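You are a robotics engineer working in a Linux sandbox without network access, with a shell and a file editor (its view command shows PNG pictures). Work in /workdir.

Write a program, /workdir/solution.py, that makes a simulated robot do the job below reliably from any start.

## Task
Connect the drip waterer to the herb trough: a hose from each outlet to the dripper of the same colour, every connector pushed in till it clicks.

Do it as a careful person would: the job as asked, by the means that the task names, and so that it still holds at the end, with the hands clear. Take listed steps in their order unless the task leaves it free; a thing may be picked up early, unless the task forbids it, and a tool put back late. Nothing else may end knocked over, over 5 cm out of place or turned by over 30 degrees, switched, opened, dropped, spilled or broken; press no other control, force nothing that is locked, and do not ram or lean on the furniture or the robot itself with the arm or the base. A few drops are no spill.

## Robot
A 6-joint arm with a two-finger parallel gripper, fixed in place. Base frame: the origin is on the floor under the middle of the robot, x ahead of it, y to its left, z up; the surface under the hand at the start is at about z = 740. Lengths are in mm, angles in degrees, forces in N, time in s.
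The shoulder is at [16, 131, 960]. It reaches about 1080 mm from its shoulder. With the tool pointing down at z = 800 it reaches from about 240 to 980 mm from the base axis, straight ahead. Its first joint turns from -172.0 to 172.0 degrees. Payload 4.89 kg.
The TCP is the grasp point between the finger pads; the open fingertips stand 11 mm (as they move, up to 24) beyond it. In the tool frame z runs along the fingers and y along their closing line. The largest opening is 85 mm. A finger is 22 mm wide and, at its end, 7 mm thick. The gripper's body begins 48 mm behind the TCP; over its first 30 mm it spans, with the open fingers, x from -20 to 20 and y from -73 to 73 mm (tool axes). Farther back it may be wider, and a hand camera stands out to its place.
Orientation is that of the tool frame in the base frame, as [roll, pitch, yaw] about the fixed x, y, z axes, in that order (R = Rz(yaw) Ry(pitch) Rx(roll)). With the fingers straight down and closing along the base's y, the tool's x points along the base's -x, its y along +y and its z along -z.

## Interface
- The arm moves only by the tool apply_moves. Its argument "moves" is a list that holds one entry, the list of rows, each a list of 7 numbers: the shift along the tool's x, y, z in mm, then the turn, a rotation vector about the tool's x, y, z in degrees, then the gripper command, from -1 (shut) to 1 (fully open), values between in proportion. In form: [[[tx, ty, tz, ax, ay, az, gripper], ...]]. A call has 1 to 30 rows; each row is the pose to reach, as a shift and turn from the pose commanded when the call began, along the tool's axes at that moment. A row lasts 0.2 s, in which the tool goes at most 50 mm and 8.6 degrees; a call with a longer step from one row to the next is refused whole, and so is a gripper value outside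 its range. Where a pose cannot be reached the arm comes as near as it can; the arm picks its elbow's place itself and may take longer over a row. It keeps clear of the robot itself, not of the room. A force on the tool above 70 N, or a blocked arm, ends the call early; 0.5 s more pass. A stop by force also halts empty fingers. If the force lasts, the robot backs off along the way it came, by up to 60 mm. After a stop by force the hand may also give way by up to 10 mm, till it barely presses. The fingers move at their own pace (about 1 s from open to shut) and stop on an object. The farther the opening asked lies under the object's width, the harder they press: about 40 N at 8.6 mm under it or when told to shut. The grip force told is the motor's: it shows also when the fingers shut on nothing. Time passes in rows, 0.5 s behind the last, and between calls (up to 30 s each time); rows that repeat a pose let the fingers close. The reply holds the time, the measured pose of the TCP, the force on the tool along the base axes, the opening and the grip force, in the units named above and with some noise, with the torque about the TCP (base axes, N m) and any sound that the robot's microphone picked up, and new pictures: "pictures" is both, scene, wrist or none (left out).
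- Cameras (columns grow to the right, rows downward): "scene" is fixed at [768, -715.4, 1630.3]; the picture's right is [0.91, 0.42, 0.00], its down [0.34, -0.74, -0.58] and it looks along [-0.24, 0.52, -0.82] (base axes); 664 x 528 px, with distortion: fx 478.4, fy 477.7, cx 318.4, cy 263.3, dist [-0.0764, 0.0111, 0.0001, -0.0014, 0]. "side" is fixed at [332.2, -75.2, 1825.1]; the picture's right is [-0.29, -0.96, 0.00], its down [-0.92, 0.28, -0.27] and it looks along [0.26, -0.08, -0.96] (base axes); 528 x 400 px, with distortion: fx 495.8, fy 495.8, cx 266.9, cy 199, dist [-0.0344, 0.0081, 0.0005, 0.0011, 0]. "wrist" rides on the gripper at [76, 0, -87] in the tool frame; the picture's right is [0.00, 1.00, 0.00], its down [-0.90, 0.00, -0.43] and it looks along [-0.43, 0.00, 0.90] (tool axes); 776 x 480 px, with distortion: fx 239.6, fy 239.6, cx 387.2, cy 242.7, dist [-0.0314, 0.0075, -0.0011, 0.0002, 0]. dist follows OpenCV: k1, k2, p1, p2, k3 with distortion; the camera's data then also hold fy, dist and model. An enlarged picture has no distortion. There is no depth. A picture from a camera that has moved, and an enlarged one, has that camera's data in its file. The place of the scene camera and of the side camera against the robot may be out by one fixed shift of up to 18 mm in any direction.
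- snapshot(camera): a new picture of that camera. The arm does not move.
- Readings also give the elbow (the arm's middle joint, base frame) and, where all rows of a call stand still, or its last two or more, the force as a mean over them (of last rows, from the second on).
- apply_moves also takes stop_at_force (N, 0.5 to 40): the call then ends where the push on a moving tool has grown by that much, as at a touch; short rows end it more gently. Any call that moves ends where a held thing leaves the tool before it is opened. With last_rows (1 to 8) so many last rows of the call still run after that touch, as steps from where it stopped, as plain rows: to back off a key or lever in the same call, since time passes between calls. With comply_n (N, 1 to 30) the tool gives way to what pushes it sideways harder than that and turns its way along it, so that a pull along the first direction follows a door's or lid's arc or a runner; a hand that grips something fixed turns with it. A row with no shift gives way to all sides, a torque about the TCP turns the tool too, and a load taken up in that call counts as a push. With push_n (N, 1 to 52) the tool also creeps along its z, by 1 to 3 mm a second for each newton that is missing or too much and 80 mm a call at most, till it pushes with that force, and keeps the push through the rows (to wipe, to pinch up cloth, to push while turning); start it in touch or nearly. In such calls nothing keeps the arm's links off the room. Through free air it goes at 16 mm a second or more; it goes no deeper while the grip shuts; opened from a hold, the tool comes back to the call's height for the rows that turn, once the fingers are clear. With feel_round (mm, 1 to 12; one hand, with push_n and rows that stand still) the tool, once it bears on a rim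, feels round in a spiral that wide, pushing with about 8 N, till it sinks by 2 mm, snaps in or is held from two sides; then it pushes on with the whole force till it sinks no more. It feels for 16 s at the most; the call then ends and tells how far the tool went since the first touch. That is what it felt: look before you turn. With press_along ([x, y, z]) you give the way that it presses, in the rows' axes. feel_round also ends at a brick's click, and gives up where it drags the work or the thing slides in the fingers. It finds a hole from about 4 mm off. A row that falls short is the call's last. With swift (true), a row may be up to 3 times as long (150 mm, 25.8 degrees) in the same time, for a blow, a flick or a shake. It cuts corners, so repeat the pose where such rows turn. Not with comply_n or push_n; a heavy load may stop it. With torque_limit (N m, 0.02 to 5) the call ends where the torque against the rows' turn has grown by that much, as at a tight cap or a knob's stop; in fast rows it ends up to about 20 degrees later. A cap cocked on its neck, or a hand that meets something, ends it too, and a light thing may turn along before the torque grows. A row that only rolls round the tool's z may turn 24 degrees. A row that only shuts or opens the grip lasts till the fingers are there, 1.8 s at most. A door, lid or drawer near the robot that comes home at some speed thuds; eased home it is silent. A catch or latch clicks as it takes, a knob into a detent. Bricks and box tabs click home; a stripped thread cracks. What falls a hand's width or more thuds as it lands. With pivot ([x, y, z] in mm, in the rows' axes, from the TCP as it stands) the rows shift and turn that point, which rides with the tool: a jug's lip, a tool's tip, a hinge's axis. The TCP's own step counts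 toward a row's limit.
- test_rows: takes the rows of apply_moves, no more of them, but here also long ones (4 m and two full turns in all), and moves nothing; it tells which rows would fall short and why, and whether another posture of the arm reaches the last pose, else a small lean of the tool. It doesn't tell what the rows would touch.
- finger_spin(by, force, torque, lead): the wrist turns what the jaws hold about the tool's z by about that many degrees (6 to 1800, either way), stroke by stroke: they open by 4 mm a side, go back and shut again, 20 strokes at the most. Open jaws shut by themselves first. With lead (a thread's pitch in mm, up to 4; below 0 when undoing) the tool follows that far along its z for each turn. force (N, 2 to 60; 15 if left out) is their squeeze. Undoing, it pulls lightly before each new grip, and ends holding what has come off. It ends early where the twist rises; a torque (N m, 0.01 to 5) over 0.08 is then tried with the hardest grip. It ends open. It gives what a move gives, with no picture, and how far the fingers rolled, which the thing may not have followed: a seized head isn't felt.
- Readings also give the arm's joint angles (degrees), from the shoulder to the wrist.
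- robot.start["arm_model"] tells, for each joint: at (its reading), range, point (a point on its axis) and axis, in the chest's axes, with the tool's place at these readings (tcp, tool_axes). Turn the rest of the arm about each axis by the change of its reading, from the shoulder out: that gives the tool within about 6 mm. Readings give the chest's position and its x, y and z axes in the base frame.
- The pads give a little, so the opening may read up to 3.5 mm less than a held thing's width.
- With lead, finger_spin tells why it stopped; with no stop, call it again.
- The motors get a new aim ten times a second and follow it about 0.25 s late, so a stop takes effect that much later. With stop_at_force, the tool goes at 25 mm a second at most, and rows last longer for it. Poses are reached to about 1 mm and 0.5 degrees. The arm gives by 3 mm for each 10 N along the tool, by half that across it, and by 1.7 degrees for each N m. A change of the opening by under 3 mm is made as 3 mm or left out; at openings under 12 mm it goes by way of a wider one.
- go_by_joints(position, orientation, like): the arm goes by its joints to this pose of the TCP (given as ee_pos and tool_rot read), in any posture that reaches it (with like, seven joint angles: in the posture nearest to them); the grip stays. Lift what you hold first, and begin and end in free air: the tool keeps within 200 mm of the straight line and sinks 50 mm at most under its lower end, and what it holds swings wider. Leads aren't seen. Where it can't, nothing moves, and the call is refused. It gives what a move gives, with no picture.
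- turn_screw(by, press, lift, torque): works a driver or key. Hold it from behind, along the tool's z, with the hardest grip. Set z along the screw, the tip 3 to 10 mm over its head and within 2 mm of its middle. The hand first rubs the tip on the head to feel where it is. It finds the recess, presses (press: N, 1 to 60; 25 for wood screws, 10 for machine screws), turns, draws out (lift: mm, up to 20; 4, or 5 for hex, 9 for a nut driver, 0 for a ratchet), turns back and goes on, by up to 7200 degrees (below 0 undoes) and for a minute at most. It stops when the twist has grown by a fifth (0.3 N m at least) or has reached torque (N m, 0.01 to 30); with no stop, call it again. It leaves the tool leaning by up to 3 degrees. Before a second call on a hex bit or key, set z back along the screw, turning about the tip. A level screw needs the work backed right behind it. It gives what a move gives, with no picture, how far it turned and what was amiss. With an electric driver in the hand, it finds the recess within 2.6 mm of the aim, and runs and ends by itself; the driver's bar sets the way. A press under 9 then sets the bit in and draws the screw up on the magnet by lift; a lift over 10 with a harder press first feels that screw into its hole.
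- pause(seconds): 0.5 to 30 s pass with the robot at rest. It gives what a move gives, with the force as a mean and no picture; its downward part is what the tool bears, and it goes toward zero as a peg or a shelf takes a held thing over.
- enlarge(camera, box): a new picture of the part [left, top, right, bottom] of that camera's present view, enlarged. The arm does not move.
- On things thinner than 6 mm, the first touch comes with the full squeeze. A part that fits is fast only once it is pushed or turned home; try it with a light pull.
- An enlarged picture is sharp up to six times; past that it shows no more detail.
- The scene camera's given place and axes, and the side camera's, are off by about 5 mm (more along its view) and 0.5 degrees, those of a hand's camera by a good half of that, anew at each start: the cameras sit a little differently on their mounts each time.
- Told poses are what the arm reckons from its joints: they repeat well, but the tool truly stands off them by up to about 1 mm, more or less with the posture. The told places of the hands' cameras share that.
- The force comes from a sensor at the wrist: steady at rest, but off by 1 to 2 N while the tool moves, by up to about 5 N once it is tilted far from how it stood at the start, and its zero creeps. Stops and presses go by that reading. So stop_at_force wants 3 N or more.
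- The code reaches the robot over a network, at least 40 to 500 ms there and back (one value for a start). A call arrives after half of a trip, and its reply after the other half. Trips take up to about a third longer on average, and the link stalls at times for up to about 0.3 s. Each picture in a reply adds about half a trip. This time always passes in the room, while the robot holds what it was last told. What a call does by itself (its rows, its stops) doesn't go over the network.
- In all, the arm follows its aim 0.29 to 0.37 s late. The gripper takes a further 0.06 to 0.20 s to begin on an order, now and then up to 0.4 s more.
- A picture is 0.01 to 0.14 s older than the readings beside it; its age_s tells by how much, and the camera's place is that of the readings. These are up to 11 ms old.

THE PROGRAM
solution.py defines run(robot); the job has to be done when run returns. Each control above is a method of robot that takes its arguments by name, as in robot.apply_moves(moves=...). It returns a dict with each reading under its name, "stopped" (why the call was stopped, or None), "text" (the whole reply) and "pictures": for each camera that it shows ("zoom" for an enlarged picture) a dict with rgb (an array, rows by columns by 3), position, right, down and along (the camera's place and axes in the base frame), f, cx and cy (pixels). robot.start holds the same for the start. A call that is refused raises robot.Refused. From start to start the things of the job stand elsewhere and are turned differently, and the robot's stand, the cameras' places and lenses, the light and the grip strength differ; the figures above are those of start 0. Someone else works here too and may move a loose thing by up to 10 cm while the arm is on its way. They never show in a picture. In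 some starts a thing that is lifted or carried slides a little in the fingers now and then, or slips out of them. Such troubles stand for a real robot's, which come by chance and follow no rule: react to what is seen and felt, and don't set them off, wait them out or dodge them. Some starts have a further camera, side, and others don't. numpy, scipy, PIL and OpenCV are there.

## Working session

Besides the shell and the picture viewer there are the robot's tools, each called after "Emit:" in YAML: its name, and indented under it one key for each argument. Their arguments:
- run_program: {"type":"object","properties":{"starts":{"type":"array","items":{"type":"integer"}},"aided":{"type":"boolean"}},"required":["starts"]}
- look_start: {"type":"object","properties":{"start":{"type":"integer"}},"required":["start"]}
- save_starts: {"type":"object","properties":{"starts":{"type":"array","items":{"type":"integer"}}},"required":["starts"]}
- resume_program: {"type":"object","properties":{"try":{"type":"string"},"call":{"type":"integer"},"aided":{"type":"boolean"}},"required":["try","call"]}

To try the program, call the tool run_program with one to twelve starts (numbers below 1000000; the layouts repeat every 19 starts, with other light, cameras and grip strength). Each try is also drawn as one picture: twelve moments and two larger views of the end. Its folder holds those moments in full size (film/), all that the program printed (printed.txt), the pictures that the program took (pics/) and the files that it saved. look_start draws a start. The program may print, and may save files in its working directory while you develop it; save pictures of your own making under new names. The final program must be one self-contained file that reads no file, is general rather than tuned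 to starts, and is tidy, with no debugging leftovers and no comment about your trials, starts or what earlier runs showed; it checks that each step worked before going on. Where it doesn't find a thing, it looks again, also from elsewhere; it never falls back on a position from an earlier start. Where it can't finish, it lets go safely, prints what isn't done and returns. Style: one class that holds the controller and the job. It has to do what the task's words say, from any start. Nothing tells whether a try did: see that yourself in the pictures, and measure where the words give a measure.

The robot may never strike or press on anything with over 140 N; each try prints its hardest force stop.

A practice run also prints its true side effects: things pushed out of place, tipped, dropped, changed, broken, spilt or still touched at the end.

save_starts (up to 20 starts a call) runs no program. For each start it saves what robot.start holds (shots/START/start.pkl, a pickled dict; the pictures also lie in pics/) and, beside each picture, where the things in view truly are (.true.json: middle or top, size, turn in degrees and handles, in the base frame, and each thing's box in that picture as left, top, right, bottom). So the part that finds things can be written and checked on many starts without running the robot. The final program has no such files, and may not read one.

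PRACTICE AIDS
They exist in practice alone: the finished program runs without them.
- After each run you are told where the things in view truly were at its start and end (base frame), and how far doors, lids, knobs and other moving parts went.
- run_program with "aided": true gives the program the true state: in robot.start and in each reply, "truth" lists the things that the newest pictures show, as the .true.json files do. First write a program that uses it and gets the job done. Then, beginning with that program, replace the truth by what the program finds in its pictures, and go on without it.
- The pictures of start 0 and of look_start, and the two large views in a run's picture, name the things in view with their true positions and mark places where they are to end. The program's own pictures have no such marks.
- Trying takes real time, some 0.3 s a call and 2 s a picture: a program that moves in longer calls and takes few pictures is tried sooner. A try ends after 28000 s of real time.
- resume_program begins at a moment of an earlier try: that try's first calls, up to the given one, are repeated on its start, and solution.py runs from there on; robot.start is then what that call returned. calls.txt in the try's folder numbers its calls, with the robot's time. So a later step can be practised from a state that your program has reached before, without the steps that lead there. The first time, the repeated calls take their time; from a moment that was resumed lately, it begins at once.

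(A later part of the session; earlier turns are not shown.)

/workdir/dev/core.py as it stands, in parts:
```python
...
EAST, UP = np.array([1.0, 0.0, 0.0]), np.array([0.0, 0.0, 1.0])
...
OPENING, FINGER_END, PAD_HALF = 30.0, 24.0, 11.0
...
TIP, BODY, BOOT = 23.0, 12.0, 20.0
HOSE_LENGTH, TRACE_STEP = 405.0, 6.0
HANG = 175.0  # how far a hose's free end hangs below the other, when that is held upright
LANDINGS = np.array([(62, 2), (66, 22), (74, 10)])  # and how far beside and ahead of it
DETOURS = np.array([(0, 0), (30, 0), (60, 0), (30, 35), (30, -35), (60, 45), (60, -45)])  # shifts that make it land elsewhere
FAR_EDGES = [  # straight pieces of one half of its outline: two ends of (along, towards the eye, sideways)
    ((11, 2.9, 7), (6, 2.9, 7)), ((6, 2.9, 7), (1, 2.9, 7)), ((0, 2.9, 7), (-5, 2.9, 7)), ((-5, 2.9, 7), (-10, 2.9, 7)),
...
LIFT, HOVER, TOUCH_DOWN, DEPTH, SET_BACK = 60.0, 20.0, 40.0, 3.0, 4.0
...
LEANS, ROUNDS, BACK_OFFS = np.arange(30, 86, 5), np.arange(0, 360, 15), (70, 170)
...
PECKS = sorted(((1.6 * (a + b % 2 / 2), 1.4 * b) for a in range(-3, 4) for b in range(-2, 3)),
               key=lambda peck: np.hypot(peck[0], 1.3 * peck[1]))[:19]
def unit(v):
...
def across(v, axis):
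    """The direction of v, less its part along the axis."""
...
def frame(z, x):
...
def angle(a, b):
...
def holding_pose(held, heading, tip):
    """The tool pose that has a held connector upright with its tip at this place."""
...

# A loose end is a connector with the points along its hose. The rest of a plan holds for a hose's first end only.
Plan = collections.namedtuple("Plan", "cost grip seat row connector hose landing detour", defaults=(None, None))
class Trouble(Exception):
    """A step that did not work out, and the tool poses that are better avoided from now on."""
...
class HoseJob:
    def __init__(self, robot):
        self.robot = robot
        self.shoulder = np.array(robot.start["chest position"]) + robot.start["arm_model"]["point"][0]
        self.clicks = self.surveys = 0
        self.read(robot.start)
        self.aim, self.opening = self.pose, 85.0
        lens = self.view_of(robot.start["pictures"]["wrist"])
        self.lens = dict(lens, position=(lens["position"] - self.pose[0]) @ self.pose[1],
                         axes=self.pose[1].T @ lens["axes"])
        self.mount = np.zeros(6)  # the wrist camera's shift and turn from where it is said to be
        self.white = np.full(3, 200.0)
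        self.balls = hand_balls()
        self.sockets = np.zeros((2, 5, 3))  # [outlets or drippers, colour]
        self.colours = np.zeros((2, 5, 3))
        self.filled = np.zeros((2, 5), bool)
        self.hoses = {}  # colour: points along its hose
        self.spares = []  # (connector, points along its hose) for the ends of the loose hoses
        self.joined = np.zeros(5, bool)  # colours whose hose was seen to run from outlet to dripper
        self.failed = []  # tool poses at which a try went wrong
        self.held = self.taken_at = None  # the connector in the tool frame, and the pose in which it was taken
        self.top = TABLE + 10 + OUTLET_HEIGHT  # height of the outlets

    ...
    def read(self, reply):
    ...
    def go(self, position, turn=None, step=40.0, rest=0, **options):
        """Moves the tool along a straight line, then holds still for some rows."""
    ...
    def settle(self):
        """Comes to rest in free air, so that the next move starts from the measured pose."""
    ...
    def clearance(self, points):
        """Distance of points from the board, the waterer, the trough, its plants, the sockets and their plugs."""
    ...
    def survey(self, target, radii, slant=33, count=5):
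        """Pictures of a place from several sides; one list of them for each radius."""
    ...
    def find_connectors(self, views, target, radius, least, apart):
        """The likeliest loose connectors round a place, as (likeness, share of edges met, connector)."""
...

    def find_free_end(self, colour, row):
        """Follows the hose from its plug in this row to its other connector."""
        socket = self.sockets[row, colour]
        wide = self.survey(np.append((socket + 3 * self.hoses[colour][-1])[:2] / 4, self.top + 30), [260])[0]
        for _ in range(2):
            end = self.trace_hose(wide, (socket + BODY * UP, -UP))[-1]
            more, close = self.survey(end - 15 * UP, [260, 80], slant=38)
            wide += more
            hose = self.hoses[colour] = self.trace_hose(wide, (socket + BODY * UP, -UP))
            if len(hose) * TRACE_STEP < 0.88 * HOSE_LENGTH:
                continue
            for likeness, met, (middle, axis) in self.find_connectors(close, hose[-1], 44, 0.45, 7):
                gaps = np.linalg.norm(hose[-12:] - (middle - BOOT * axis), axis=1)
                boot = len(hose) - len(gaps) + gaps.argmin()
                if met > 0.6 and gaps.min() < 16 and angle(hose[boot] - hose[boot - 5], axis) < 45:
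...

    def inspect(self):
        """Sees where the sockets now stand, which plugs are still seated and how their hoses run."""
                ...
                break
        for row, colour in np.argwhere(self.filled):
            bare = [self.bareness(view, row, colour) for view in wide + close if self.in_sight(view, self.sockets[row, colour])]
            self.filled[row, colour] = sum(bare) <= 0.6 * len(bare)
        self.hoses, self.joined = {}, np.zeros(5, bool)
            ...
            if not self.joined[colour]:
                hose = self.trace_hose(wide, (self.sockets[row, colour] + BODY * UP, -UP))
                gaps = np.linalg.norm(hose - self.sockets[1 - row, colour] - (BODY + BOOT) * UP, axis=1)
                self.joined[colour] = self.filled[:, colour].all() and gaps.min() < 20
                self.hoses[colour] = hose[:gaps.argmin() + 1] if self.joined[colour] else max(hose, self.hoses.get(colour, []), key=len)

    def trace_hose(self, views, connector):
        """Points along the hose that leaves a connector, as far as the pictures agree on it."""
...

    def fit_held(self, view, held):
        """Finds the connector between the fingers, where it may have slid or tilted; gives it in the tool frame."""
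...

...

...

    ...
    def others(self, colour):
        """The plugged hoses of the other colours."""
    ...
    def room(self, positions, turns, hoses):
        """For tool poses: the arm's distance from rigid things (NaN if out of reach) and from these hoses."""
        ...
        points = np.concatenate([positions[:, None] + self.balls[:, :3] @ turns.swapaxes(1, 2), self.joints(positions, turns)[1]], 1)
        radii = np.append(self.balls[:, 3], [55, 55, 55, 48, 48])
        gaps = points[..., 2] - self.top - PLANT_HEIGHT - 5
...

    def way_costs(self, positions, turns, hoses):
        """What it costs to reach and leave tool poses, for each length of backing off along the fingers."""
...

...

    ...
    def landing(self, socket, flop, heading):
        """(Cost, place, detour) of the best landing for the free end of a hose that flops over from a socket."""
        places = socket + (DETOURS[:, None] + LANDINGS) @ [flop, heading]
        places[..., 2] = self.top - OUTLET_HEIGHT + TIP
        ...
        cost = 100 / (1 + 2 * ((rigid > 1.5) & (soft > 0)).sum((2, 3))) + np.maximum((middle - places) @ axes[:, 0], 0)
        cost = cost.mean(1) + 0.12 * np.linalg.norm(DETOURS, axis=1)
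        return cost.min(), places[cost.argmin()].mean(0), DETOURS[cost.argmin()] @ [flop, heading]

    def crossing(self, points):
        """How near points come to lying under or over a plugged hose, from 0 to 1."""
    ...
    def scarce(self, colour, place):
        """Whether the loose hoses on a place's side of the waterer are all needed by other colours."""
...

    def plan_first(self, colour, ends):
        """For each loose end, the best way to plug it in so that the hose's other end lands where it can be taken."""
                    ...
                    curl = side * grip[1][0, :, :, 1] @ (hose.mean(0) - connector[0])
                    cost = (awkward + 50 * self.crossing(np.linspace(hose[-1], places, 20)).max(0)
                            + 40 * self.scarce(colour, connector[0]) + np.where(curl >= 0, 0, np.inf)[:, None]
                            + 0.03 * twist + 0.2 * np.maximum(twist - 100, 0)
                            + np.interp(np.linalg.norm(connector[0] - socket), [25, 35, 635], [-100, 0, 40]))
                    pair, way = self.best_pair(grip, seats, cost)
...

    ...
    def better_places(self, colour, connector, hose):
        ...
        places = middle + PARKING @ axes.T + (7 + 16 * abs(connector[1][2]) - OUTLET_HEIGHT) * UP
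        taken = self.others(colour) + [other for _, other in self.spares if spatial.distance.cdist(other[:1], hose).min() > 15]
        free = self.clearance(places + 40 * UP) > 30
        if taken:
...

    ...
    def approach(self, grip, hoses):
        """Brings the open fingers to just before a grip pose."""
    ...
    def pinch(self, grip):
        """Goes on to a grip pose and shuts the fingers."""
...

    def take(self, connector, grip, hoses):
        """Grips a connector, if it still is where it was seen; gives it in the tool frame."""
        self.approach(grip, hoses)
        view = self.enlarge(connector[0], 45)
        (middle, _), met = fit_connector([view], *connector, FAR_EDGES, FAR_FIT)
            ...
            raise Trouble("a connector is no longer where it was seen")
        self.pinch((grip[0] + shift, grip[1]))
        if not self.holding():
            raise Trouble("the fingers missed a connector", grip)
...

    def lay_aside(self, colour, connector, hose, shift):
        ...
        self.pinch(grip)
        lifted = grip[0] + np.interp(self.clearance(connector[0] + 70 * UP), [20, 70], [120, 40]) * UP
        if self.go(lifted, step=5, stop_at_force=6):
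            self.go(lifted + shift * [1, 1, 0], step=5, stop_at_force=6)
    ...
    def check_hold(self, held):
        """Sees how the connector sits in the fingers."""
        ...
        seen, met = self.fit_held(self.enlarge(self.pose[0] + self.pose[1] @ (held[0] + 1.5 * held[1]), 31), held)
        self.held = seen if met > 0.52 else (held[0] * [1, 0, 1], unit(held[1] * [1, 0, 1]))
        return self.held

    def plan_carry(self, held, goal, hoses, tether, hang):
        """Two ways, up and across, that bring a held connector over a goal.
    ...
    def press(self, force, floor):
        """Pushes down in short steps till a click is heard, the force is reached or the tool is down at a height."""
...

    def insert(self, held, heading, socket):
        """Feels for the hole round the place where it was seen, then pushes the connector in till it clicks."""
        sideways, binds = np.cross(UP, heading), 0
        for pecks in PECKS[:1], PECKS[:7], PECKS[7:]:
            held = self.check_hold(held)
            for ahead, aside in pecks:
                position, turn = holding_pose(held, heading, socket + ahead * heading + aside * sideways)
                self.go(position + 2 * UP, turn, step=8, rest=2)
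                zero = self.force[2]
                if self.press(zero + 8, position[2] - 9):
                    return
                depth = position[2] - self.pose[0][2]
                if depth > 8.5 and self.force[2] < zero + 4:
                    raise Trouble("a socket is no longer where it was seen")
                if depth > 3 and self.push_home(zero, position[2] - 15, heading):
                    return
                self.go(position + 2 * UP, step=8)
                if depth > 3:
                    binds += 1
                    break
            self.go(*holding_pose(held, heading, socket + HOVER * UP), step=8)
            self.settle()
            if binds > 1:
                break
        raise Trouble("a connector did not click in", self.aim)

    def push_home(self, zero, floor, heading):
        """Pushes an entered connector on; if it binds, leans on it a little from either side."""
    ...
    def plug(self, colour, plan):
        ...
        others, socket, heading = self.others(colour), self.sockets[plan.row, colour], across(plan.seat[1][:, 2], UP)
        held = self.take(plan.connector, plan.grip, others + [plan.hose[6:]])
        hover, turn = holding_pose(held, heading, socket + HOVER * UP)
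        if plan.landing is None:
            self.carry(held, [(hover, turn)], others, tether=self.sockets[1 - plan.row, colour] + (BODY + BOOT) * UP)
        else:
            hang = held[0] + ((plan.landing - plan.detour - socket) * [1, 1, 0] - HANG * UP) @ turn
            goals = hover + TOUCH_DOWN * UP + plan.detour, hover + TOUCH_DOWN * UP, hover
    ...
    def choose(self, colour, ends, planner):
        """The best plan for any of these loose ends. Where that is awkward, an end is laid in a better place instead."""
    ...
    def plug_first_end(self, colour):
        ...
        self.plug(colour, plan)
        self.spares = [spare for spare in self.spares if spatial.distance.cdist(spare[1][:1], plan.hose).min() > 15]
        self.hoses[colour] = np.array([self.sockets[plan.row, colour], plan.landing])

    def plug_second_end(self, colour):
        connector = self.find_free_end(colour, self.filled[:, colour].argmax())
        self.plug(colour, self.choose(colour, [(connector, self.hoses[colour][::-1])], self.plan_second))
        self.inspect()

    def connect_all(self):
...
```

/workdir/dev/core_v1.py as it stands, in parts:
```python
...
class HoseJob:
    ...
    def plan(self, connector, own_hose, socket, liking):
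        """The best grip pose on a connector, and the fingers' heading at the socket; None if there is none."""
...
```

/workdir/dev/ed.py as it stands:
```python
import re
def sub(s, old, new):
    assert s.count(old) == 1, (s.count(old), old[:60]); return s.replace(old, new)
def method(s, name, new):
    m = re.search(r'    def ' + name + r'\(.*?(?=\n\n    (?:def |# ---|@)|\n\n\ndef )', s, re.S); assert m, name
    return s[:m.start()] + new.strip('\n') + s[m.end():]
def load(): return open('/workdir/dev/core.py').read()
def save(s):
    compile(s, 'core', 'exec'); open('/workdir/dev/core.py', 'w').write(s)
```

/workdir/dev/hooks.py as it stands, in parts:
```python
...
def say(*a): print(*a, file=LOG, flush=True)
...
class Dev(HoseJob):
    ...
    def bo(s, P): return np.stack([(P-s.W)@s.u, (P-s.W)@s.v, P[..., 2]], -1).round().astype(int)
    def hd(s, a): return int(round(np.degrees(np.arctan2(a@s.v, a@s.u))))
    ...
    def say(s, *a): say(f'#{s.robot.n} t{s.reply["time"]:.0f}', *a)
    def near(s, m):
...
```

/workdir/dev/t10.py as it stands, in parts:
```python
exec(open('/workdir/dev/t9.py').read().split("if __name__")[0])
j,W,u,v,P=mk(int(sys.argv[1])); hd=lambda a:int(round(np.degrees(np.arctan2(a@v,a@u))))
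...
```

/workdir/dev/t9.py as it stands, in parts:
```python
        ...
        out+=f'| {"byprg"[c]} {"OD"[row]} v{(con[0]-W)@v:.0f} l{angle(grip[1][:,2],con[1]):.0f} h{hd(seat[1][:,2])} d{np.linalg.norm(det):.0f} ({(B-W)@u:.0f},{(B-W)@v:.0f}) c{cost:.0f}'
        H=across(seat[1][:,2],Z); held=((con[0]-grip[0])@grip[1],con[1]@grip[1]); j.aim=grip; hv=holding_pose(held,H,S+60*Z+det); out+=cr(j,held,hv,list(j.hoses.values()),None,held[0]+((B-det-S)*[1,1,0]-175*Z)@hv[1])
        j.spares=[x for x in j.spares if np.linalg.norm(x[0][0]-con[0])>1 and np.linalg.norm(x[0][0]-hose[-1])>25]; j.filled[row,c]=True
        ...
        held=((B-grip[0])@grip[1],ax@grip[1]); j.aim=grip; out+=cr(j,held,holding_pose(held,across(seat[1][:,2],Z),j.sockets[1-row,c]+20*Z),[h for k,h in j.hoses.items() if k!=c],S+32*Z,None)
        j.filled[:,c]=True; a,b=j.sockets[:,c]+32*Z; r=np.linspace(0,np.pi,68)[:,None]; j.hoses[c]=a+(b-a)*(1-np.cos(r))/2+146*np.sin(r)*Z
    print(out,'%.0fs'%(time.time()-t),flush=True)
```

```bash
cd /workdir; cp dev/core.py dev/core_v4.py; cat > /tmp/e.py <<'E'
exec(open('/workdir/dev/ed.py').read()); s=load()
s=sub(s,"""LANDINGS = np.array([(62, 2), (66, 22), (74, 10)])  # and how far beside and ahead of it
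DETOURS = np.array([(0, 0), (30, 0), (60, 0), (30, 35), (30, -35), (60, 45), (60, -45)])  # shifts that make it land elsewhere
""","""LANDINGS = np.array([(65, 12), (70, 22), (65, 34)])  # and how far beside and ahead of it
DETOURS = np.array([(0, 0), (40, 0), (0, -50), (40, -50), (60, -80)])  # of the held end; the free one follows half way
""")
s=sub(s,"places = socket + (DETOURS[:, None] + LANDINGS) @ [flop, heading]","places = socket + (DETOURS[:, None] / 2 + LANDINGS) @ [flop, heading]")
s=sub(s,"cost.mean(1) + 0.12 * np.linalg.norm(DETOURS, axis=1)","cost.mean(1) + 0.5 * np.linalg.norm(DETOURS, axis=1)")
s=sub(s,"(plan.landing - plan.detour - socket)","(plan.landing - plan.detour / 2 - socket)")
s=sub(s,"radii = np.append(self.balls[:, 3], [55, 55, 55, 48, 48])","radii = np.append(self.balls[:, 3], [55, 62, 68, 55, 55])")
s=method(s,'way_costs','''
    def pose_costs(self, positions, turns, hoses, margin=8):
        """What it costs to pass through tool poses: much if the hand presses into a hose, which may then trap it."""
        rigid, soft = self.room(positions, turns, hoses)
        cost = np.maximum(margin - rigid, 0) + 0.3 * np.clip(12 - soft, 0, 25) + 0.7 * np.clip(-2 - soft, 0, 15)
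        return np.where(rigid <= 0.5, np.inf, cost)

    def way_costs(self, positions, turns, hoses):
        """What it costs to reach and leave tool poses, for each length of backing off along the fingers."""
        def leg(back, up, margin=8):
            cost = self.pose_costs(positions - back * turns[..., 2] + up * UP, turns, hoses, margin)
            return np.where(np.isnan(cost), 2 if up > 60 else np.inf, cost)

        shared = leg(0, 0, margin=3)
        positions = np.where(np.isfinite(shared)[..., None], positions, np.nan)
        shared = shared + sum(leg(back, up) for back, up in ((20, 0), (45, 0), (70, 0), (0, 45), (0, 100), (0, 160)))
        return np.array([shared + 0.01 * back + sum(leg(part, 0) for part in range(back, 70, -50))
                         + sum(leg(back, up) for up in range(50, 250 - back, 60)) for back in BACK_OFFS])
''')
s=sub(s,'''    def plan_first(self, colour, ends):''','''    def neighbours(self, hose):
        """The middles of the connectors of the other loose hoses."""
        return np.reshape([connector[0] for connector, other in self.spares if not same_hose(other, hose)], (-1, 3))

    def plan_first(self, colour, ends):''')
s=sub(s,"""                    cost = (awkward + 50 * self.crossing(np.linspace(hose[-1], places, 20)).max(0)
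                            + 40 * self.scarce(colour, connector[0]) + np.where(curl >= 0, 0, np.inf)[:, None]
                            + 0.03 * twist + 0.2 * np.maximum(twist - 100, 0)
""","""                    jostles = (np.linalg.norm(self.neighbours(hose) - hose[-1], axis=1) < 50).any()
                    cost = (awkward + 50 * self.crossing(np.linspace(hose[-1], places, 20)).max(0)
                            + 40 * self.scarce(colour, connector[0]) + 12 * jostles + np.where(curl >= 0, 0, np.inf)[:, None]
                            + 0.03 * twist + 0.2 * np.maximum(twist - 100, 0)
""")
s=sub(s,'''# A loose end is a connector''','''def same_hose(one, other):
    """Whether two traces, from either end, run along the same hose."""
    return np.median(spatial.distance.cdist(one, other).min(1)) < 8


# A loose end is a connector''')
s=sub(s,"if spatial.distance.cdist(other[:1], hose).min() > 15]\n        free","if not same_hose(other, hose)]\n        free")
s=sub(s,"if spatial.distance.cdist(spare[1][:1], plan.hose).min() > 15]","if not same_hose(spare[1], plan.hose)]")
# tracing from both ends
s=method(s,'find_free_end','''
    def find_free_end(self, colour):
        """The loose connector of a hose that has one end plugged in, and the hose from there on."""
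        plug, wide, tried = (self.sockets[self.filled[:, colour].argmax(), colour] + BODY * UP, -UP), [], []
        places = [self.free_ends[colour]]
        while places and len(tried) < 3:
            tried.append(places.pop())
            more, close = self.survey(tried[-1], [290, 80], slant=38)
            wide += more
            for likeness, met, connector in self.find_connectors(close, tried[-1], 48, 0.45, 7)[:4]:
                loose = np.linalg.norm(self.sockets[self.filled] + BODY * UP - connector[0], axis=1).min() > 12
                if met > 0.6 and loose and (hose := self.link(wide, connector, plug)) is not None:
                    self.hoses[colour], self.free_ends[colour] = hose, connector[0]
                    return connector, hose
            ends = [self.trace_hose(views, plug)[-1] - 10 * UP for views in (more, wide)] + [self.hoses[colour][-1]]
            places = [end for end in places + ends if spatial.distance.cdist([end], tried).min() > 30]
        raise Trouble("the free end of a hose was not found")
''')
s=sub(s,"""                hose = self.trace_hose(wide, (self.sockets[row, colour] + BODY * UP, -UP))
                gaps = np.linalg.norm(hose - self.sockets[1 - row, colour] - (BODY + BOOT) * UP, axis=1)
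                self.joined[colour] = self.filled[:, colour].all() and gaps.min() < 20
                self.hoses[colour] = hose[:gaps.argmin() + 1] if self.joined[colour] else max(hose, self.hoses.get(colour, []), key=len)
""","""PLACE""")
s=sub(s,"""        for row, colour in np.argwhere(self.filled):
            if not self.joined[colour]:
PLACE""","""        for colour in np.flatnonzero(self.filled.any(0)):
            plugs = [(socket + BODY * UP, -UP) for socket in self.sockets[self.filled[:, colour], colour]]
            hose = self.link(wide, *plugs) if len(plugs) == 2 else None
            self.joined[colour] = hose is not None
            self.hoses[colour] = np.concatenate([self.trace_hose(wide, plug) for plug in plugs]) if hose is None else hose
""")
s=sub(s,'''    def fit_held(self, view, held):''','''    def link(self, views, first, last):
        """The hose between two connectors, if the traces from both meet where they add up to its length; else None."""
        one, other = self.trace_hose(views, first), self.trace_hose(views, last)
        lengths = TRACE_STEP * np.add.outer(np.arange(len(one)), np.arange(len(other)))
        gaps = spatial.distance.cdist(one, other) + np.maximum(np.abs(lengths - HOSE_LENGTH) - 12, 0)
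        i, j = np.unravel_index(gaps.argmin(), gaps.shape)
        return np.concatenate([one[:i], other[j::-1]]) if gaps.min() < 9 else None

    def fit_held(self, view, held):''')
s=sub(s,"""        self.spares = []  # (connector""","""        self.free_ends = {}  # colour: where the second connector of its hose was last known to be
        self.spares = []  # (connector""")
s=sub(s,"""        self.hoses[colour] = np.array([self.sockets[plan.row, colour], plan.landing])
""","""        self.hoses[colour], self.free_ends[colour] = plan.landing[None], plan.landing
""")
s=method(s,'plug_second_end','''
    def plug_second_end(self, colour):
        self.plug(colour, self.choose(colour, [self.find_free_end(colour)], self.plan_second))
        self.inspect()
''')
# taking
s=sub(s,'''    def take(self, connector, grip, hoses):
        """Grips a connector, if it still is where it was seen; gives it in the tool frame."""
        self.approach(grip, hoses)
''','''    def take(self, connector, hose, grip, hoses):
        """Grips a connector, if it still is where it was seen; gives it in the tool frame."""
        self.approach(grip, hoses + [hose[6:]])
''')
s=sub(s,"""        self.pinch((grip[0] + shift, grip[1]))
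""","""        beside = (self.neighbours(hose) - connector[0] - shift) @ grip[1]
        beside = beside[np.hypot(beside[:, 0], beside[:, 2]) < 30, 1]
        between = -np.sign(beside) @ np.clip((OPENING + 7 - np.abs(beside)) / 2, 0, 10)  # puts a finger midway to a close neighbour
        self.pinch((grip[0] + shift + between * grip[1][:, 1], grip[1]))
""")
s=sub(s,"self.take(plan.connector, plan.grip, others + [plan.hose[6:]])","self.take(plan.connector, plan.hose, plan.grip, others)")
s=sub(s,"""        self.held = seen if met > 0.52 else (held[0] * [1, 0, 1], unit(held[1] * [1, 0, 1]))
""","""        held = held[0] * [1, 0, 1], unit(held[1] * [1, 0, 1])
        slid = np.linalg.norm(seen[0] - held[0] + TIP * (seen[1] - held[1]))
        self.held = seen if met > min(0.5 + 0.02 * slid, 0.76) else held
""")
s=sub(s,"""        lifted = grip[0] + np.interp(self.clearance(connector[0] + 70 * UP), [20, 70], [120, 40]) * UP
""","""        way, lifts = np.linspace(0, shift * [1, 1, 0], 12), np.array([12, 50, 120])[:, None, None] * UP
        costs = self.pose_costs(grip[0] + lifts + way, grip[1], self.others(colour)) + 0.002 * lifts[..., 2]
        costs += 5 * np.maximum(12 - self.clearance(connector[0] + lifts + way), 0)
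        lifted = grip[0] + lifts[np.nan_to_num(costs, nan=99, posinf=99).sum(1).argmin(), 0]
""")
s=method(s,'insert','''
    def insert(self, held, heading, socket):
        """Feels for the hole round the place where it was seen, then pushes the connector in till it clicks."""
        sideways, sunk = np.cross(UP, heading), 0
        for pecks in PECKS[:1], PECKS[:7], PECKS[7:]:
            held = self.check_hold(held)
            self.check_room(*holding_pose(held, heading, socket - BODY * UP))
            for ahead, aside in pecks:
                position, turn = holding_pose(held, heading, socket + ahead * heading + aside * sideways)
                self.go(position + 2 * UP, turn, step=8, rest=2)
                zero = self.force[2]
                if self.press(zero + 8, position[2] - 9):
                    return
                entered = position[2] - self.pose[0][2] > 3
                if entered and self.force[2] > zero + 4 and self.push_home(zero, position[2] - 15, heading):
                    return
                self.go(position + 2 * UP, step=8)
                if entered:
                    sunk += 1
                    break
            self.go(*holding_pose(held, heading, socket + HOVER * UP), step=8)
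            self.settle()
            if sunk > 1:
                break
        raise Trouble("a connector did not click in", self.aim)
''')
s=sub(s,'''    def plan_carry(self''','''    def check_room(self, position, turn):
        if not self.room(position[None], turn, [])[0] > -6:
            raise Trouble("a connector has turned too far in the fingers", self.taken_at)

    def plan_carry(self''')
s=sub(s,"""        hover, turn = holding_pose(held, heading, socket + HOVER * UP)
""","""        hover, turn = holding_pose(held, heading, socket + HOVER * UP)
        self.check_room(hover, turn)
""")
save(s)
h=open('/workdir/dev/hooks.py').read()
a=h.index("    def find_free_end"); b=h.index("    def inspect")
h=h[:a]+"""    def find_free_end(s, colour):
        (m, a), h = r = super().find_free_end(colour)
        s.say('B', s.bo(m), 'tilt %.0f' % angle(a, -Z), 'dir', s.hd(a), s.near(m + 1.5 * a), len(h) * 6 - 6, s.bo(h[::17]).tolist()); return r
"""+h[b:]
open('/workdir/dev/hooks.py','w').write(h)
t=open('/workdir/dev/t9.py').read()
t=t.replace("(B-det-S)","(B-det/2-S)").replace("r=np.linspace(0,np.pi,68)[:,None]; j.hoses[c]=a+(b-a)*(1-np.cos(r))/2+146*np.sin(r)*Z","r=np.linspace(0,np.pi,68)[:,None]; n=across(np.cross(b-a,Z),Z); j.hoses[c]=a+(b-a)*(1-np.cos(r))/2+np.sin(r)*(150*Z+20*n*np.sign(n@f))")
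open('/workdir/dev/t9.py','w').write(t)
E
python3 /tmp/e.py; export OMP_NUM_THREADS=1 OPENBLAS_NUM_THREADS=1; (python3 dev/t9.py 7 0 9 8 > /tmp/a.txt 2>&1 & python3 dev/t9.py 2 13 17 11 > /tmp/b.txt 2>&1; wait); cat /tmp/a.txt /tmp/b.txt
```

```text
L 7 | y D v244 l35 h-60 d40 (97,-133) c64* > g55 h75 c15| b D v-221 l35 h0 d0 (183,-207) c28* > g109 h75 c16| p O v-311 l35 h60 d64 (74,-126) c111 > g68 h-30 c57| r O v364 l40 h-45 d40 (77,125) c66 > g-51 h-60 c19| g D v284 l35 h-15 d0 (200,198) c51 > g-124 h-75 c64 50s
L 0 | y D v244 l35 h-62 d0 (113,-122) c59 > g47 h-32 c10| b D v-221 l35 h-2 d0 (182,-207) c35 > g40 h-2 c19| p O v-311 l50 h13 d0 (38,-140) c45 > g42 h-32 c55| r O v364 l35 h-17 d0 (41,137) c34 > g-45 h-47 c17| g D v284 l35 h-17 d0 (202,197) c42 > g-104 h13 c26* 53s
L 9 | y O v364 l35 h5 d40 (15,128) c58 > g-89 h-55 c31| b D v-221 l45 h-10 d0 (171,-210) c39* > g31 h-25 c18| p O v-351 l60 h95 d0 (-68,-63) c125* > g-25 h-55 c30*| r O v284 l35 h-10 d0 (34,142) c29 > g-39 h-40 c16| g D v204 l65 h-10 d0 (195,202) c48 > g-97 h5 c21* 64s
L 8 | y O v364 l35 h-3 d40 (27,125) c63 > g-97 h-63 c30| b D v-221 l50 h-18 d0 (162,-210) c37 > g23 h-33 c17| p O v-311 l60 h12 d0 (36,-140) c46 > g41 h-63 c71| r O v284 l35 h-18 d0 (42,137) c31 > g-46 h-48 c18| g D v204 l65 h-3 d0 (187,205) c49 > g-90 h-3 c21* 52s
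L 2 | y O v364 l50 h4 d40 (17,128) c68 > g-90 h-56 c31| b D v-221 l75 h4 d0 (188,-205) c65 > g41 h-26 c23 LAY v-311>-25,-215| p O v-215 l75 h4 d0 (27,-145) c63 > g32 h-56 c70| r O v284 l45 h-11 d0 (35,141) c38 > g-40 h-41 c16| g D v204 l65 h-11 d0 (196,201) c50 > g-64 h4 c24* 61s
L13 | y O v364 l35 h11 d40 (6,129) c61 > g-83 h-64 c29| b D v-221 l65 h-4 d0 (178,-208) c59 > g37 h-34 c18| p O v-311 l75 h-4 d0 (17,-148) c61 > g24 h-64 c72| r O v284 l35 h-19 d0 (44,135) c31 > g-48 h-49 c19| g D v204 l65 h-4 d0 (189,205) c48 > g-102 h-4 c18* 49s
L17 | y O v364 l35 h3 d40 (18,128) c58 > g-90 h-57 c31| b D v-221 l40 h-12 d0 (170,-210) c37* > g29 h-27 c18| p O v-351 l60 h93 d0 (-68,-61) c135* > g-49 h-57 c43*| r O v284 l35 h-12 d0 (36,141) c29 > g-40 h-42 c16| g D v204 l60 h-12 d0 (197,201) c48 > g-99 h-12 c23* 56s
L11 | y O v204 l45 h2 d40 (20,127) c68 > g-92 h-58 c30| b D v-221 l55 h-13 d0 (168,-210) c45 > g28 h-28 c18| p O v-311 l65 h2 d0 (25,-146) c50 > g31 h-58 c70| r O v364 l50 h-13 d0 (37,140) c46 > g-41 h-43 c16| g D v284 l65 h-13 d0 (198,200) c55 > g-66 h2 c26* 45s
```

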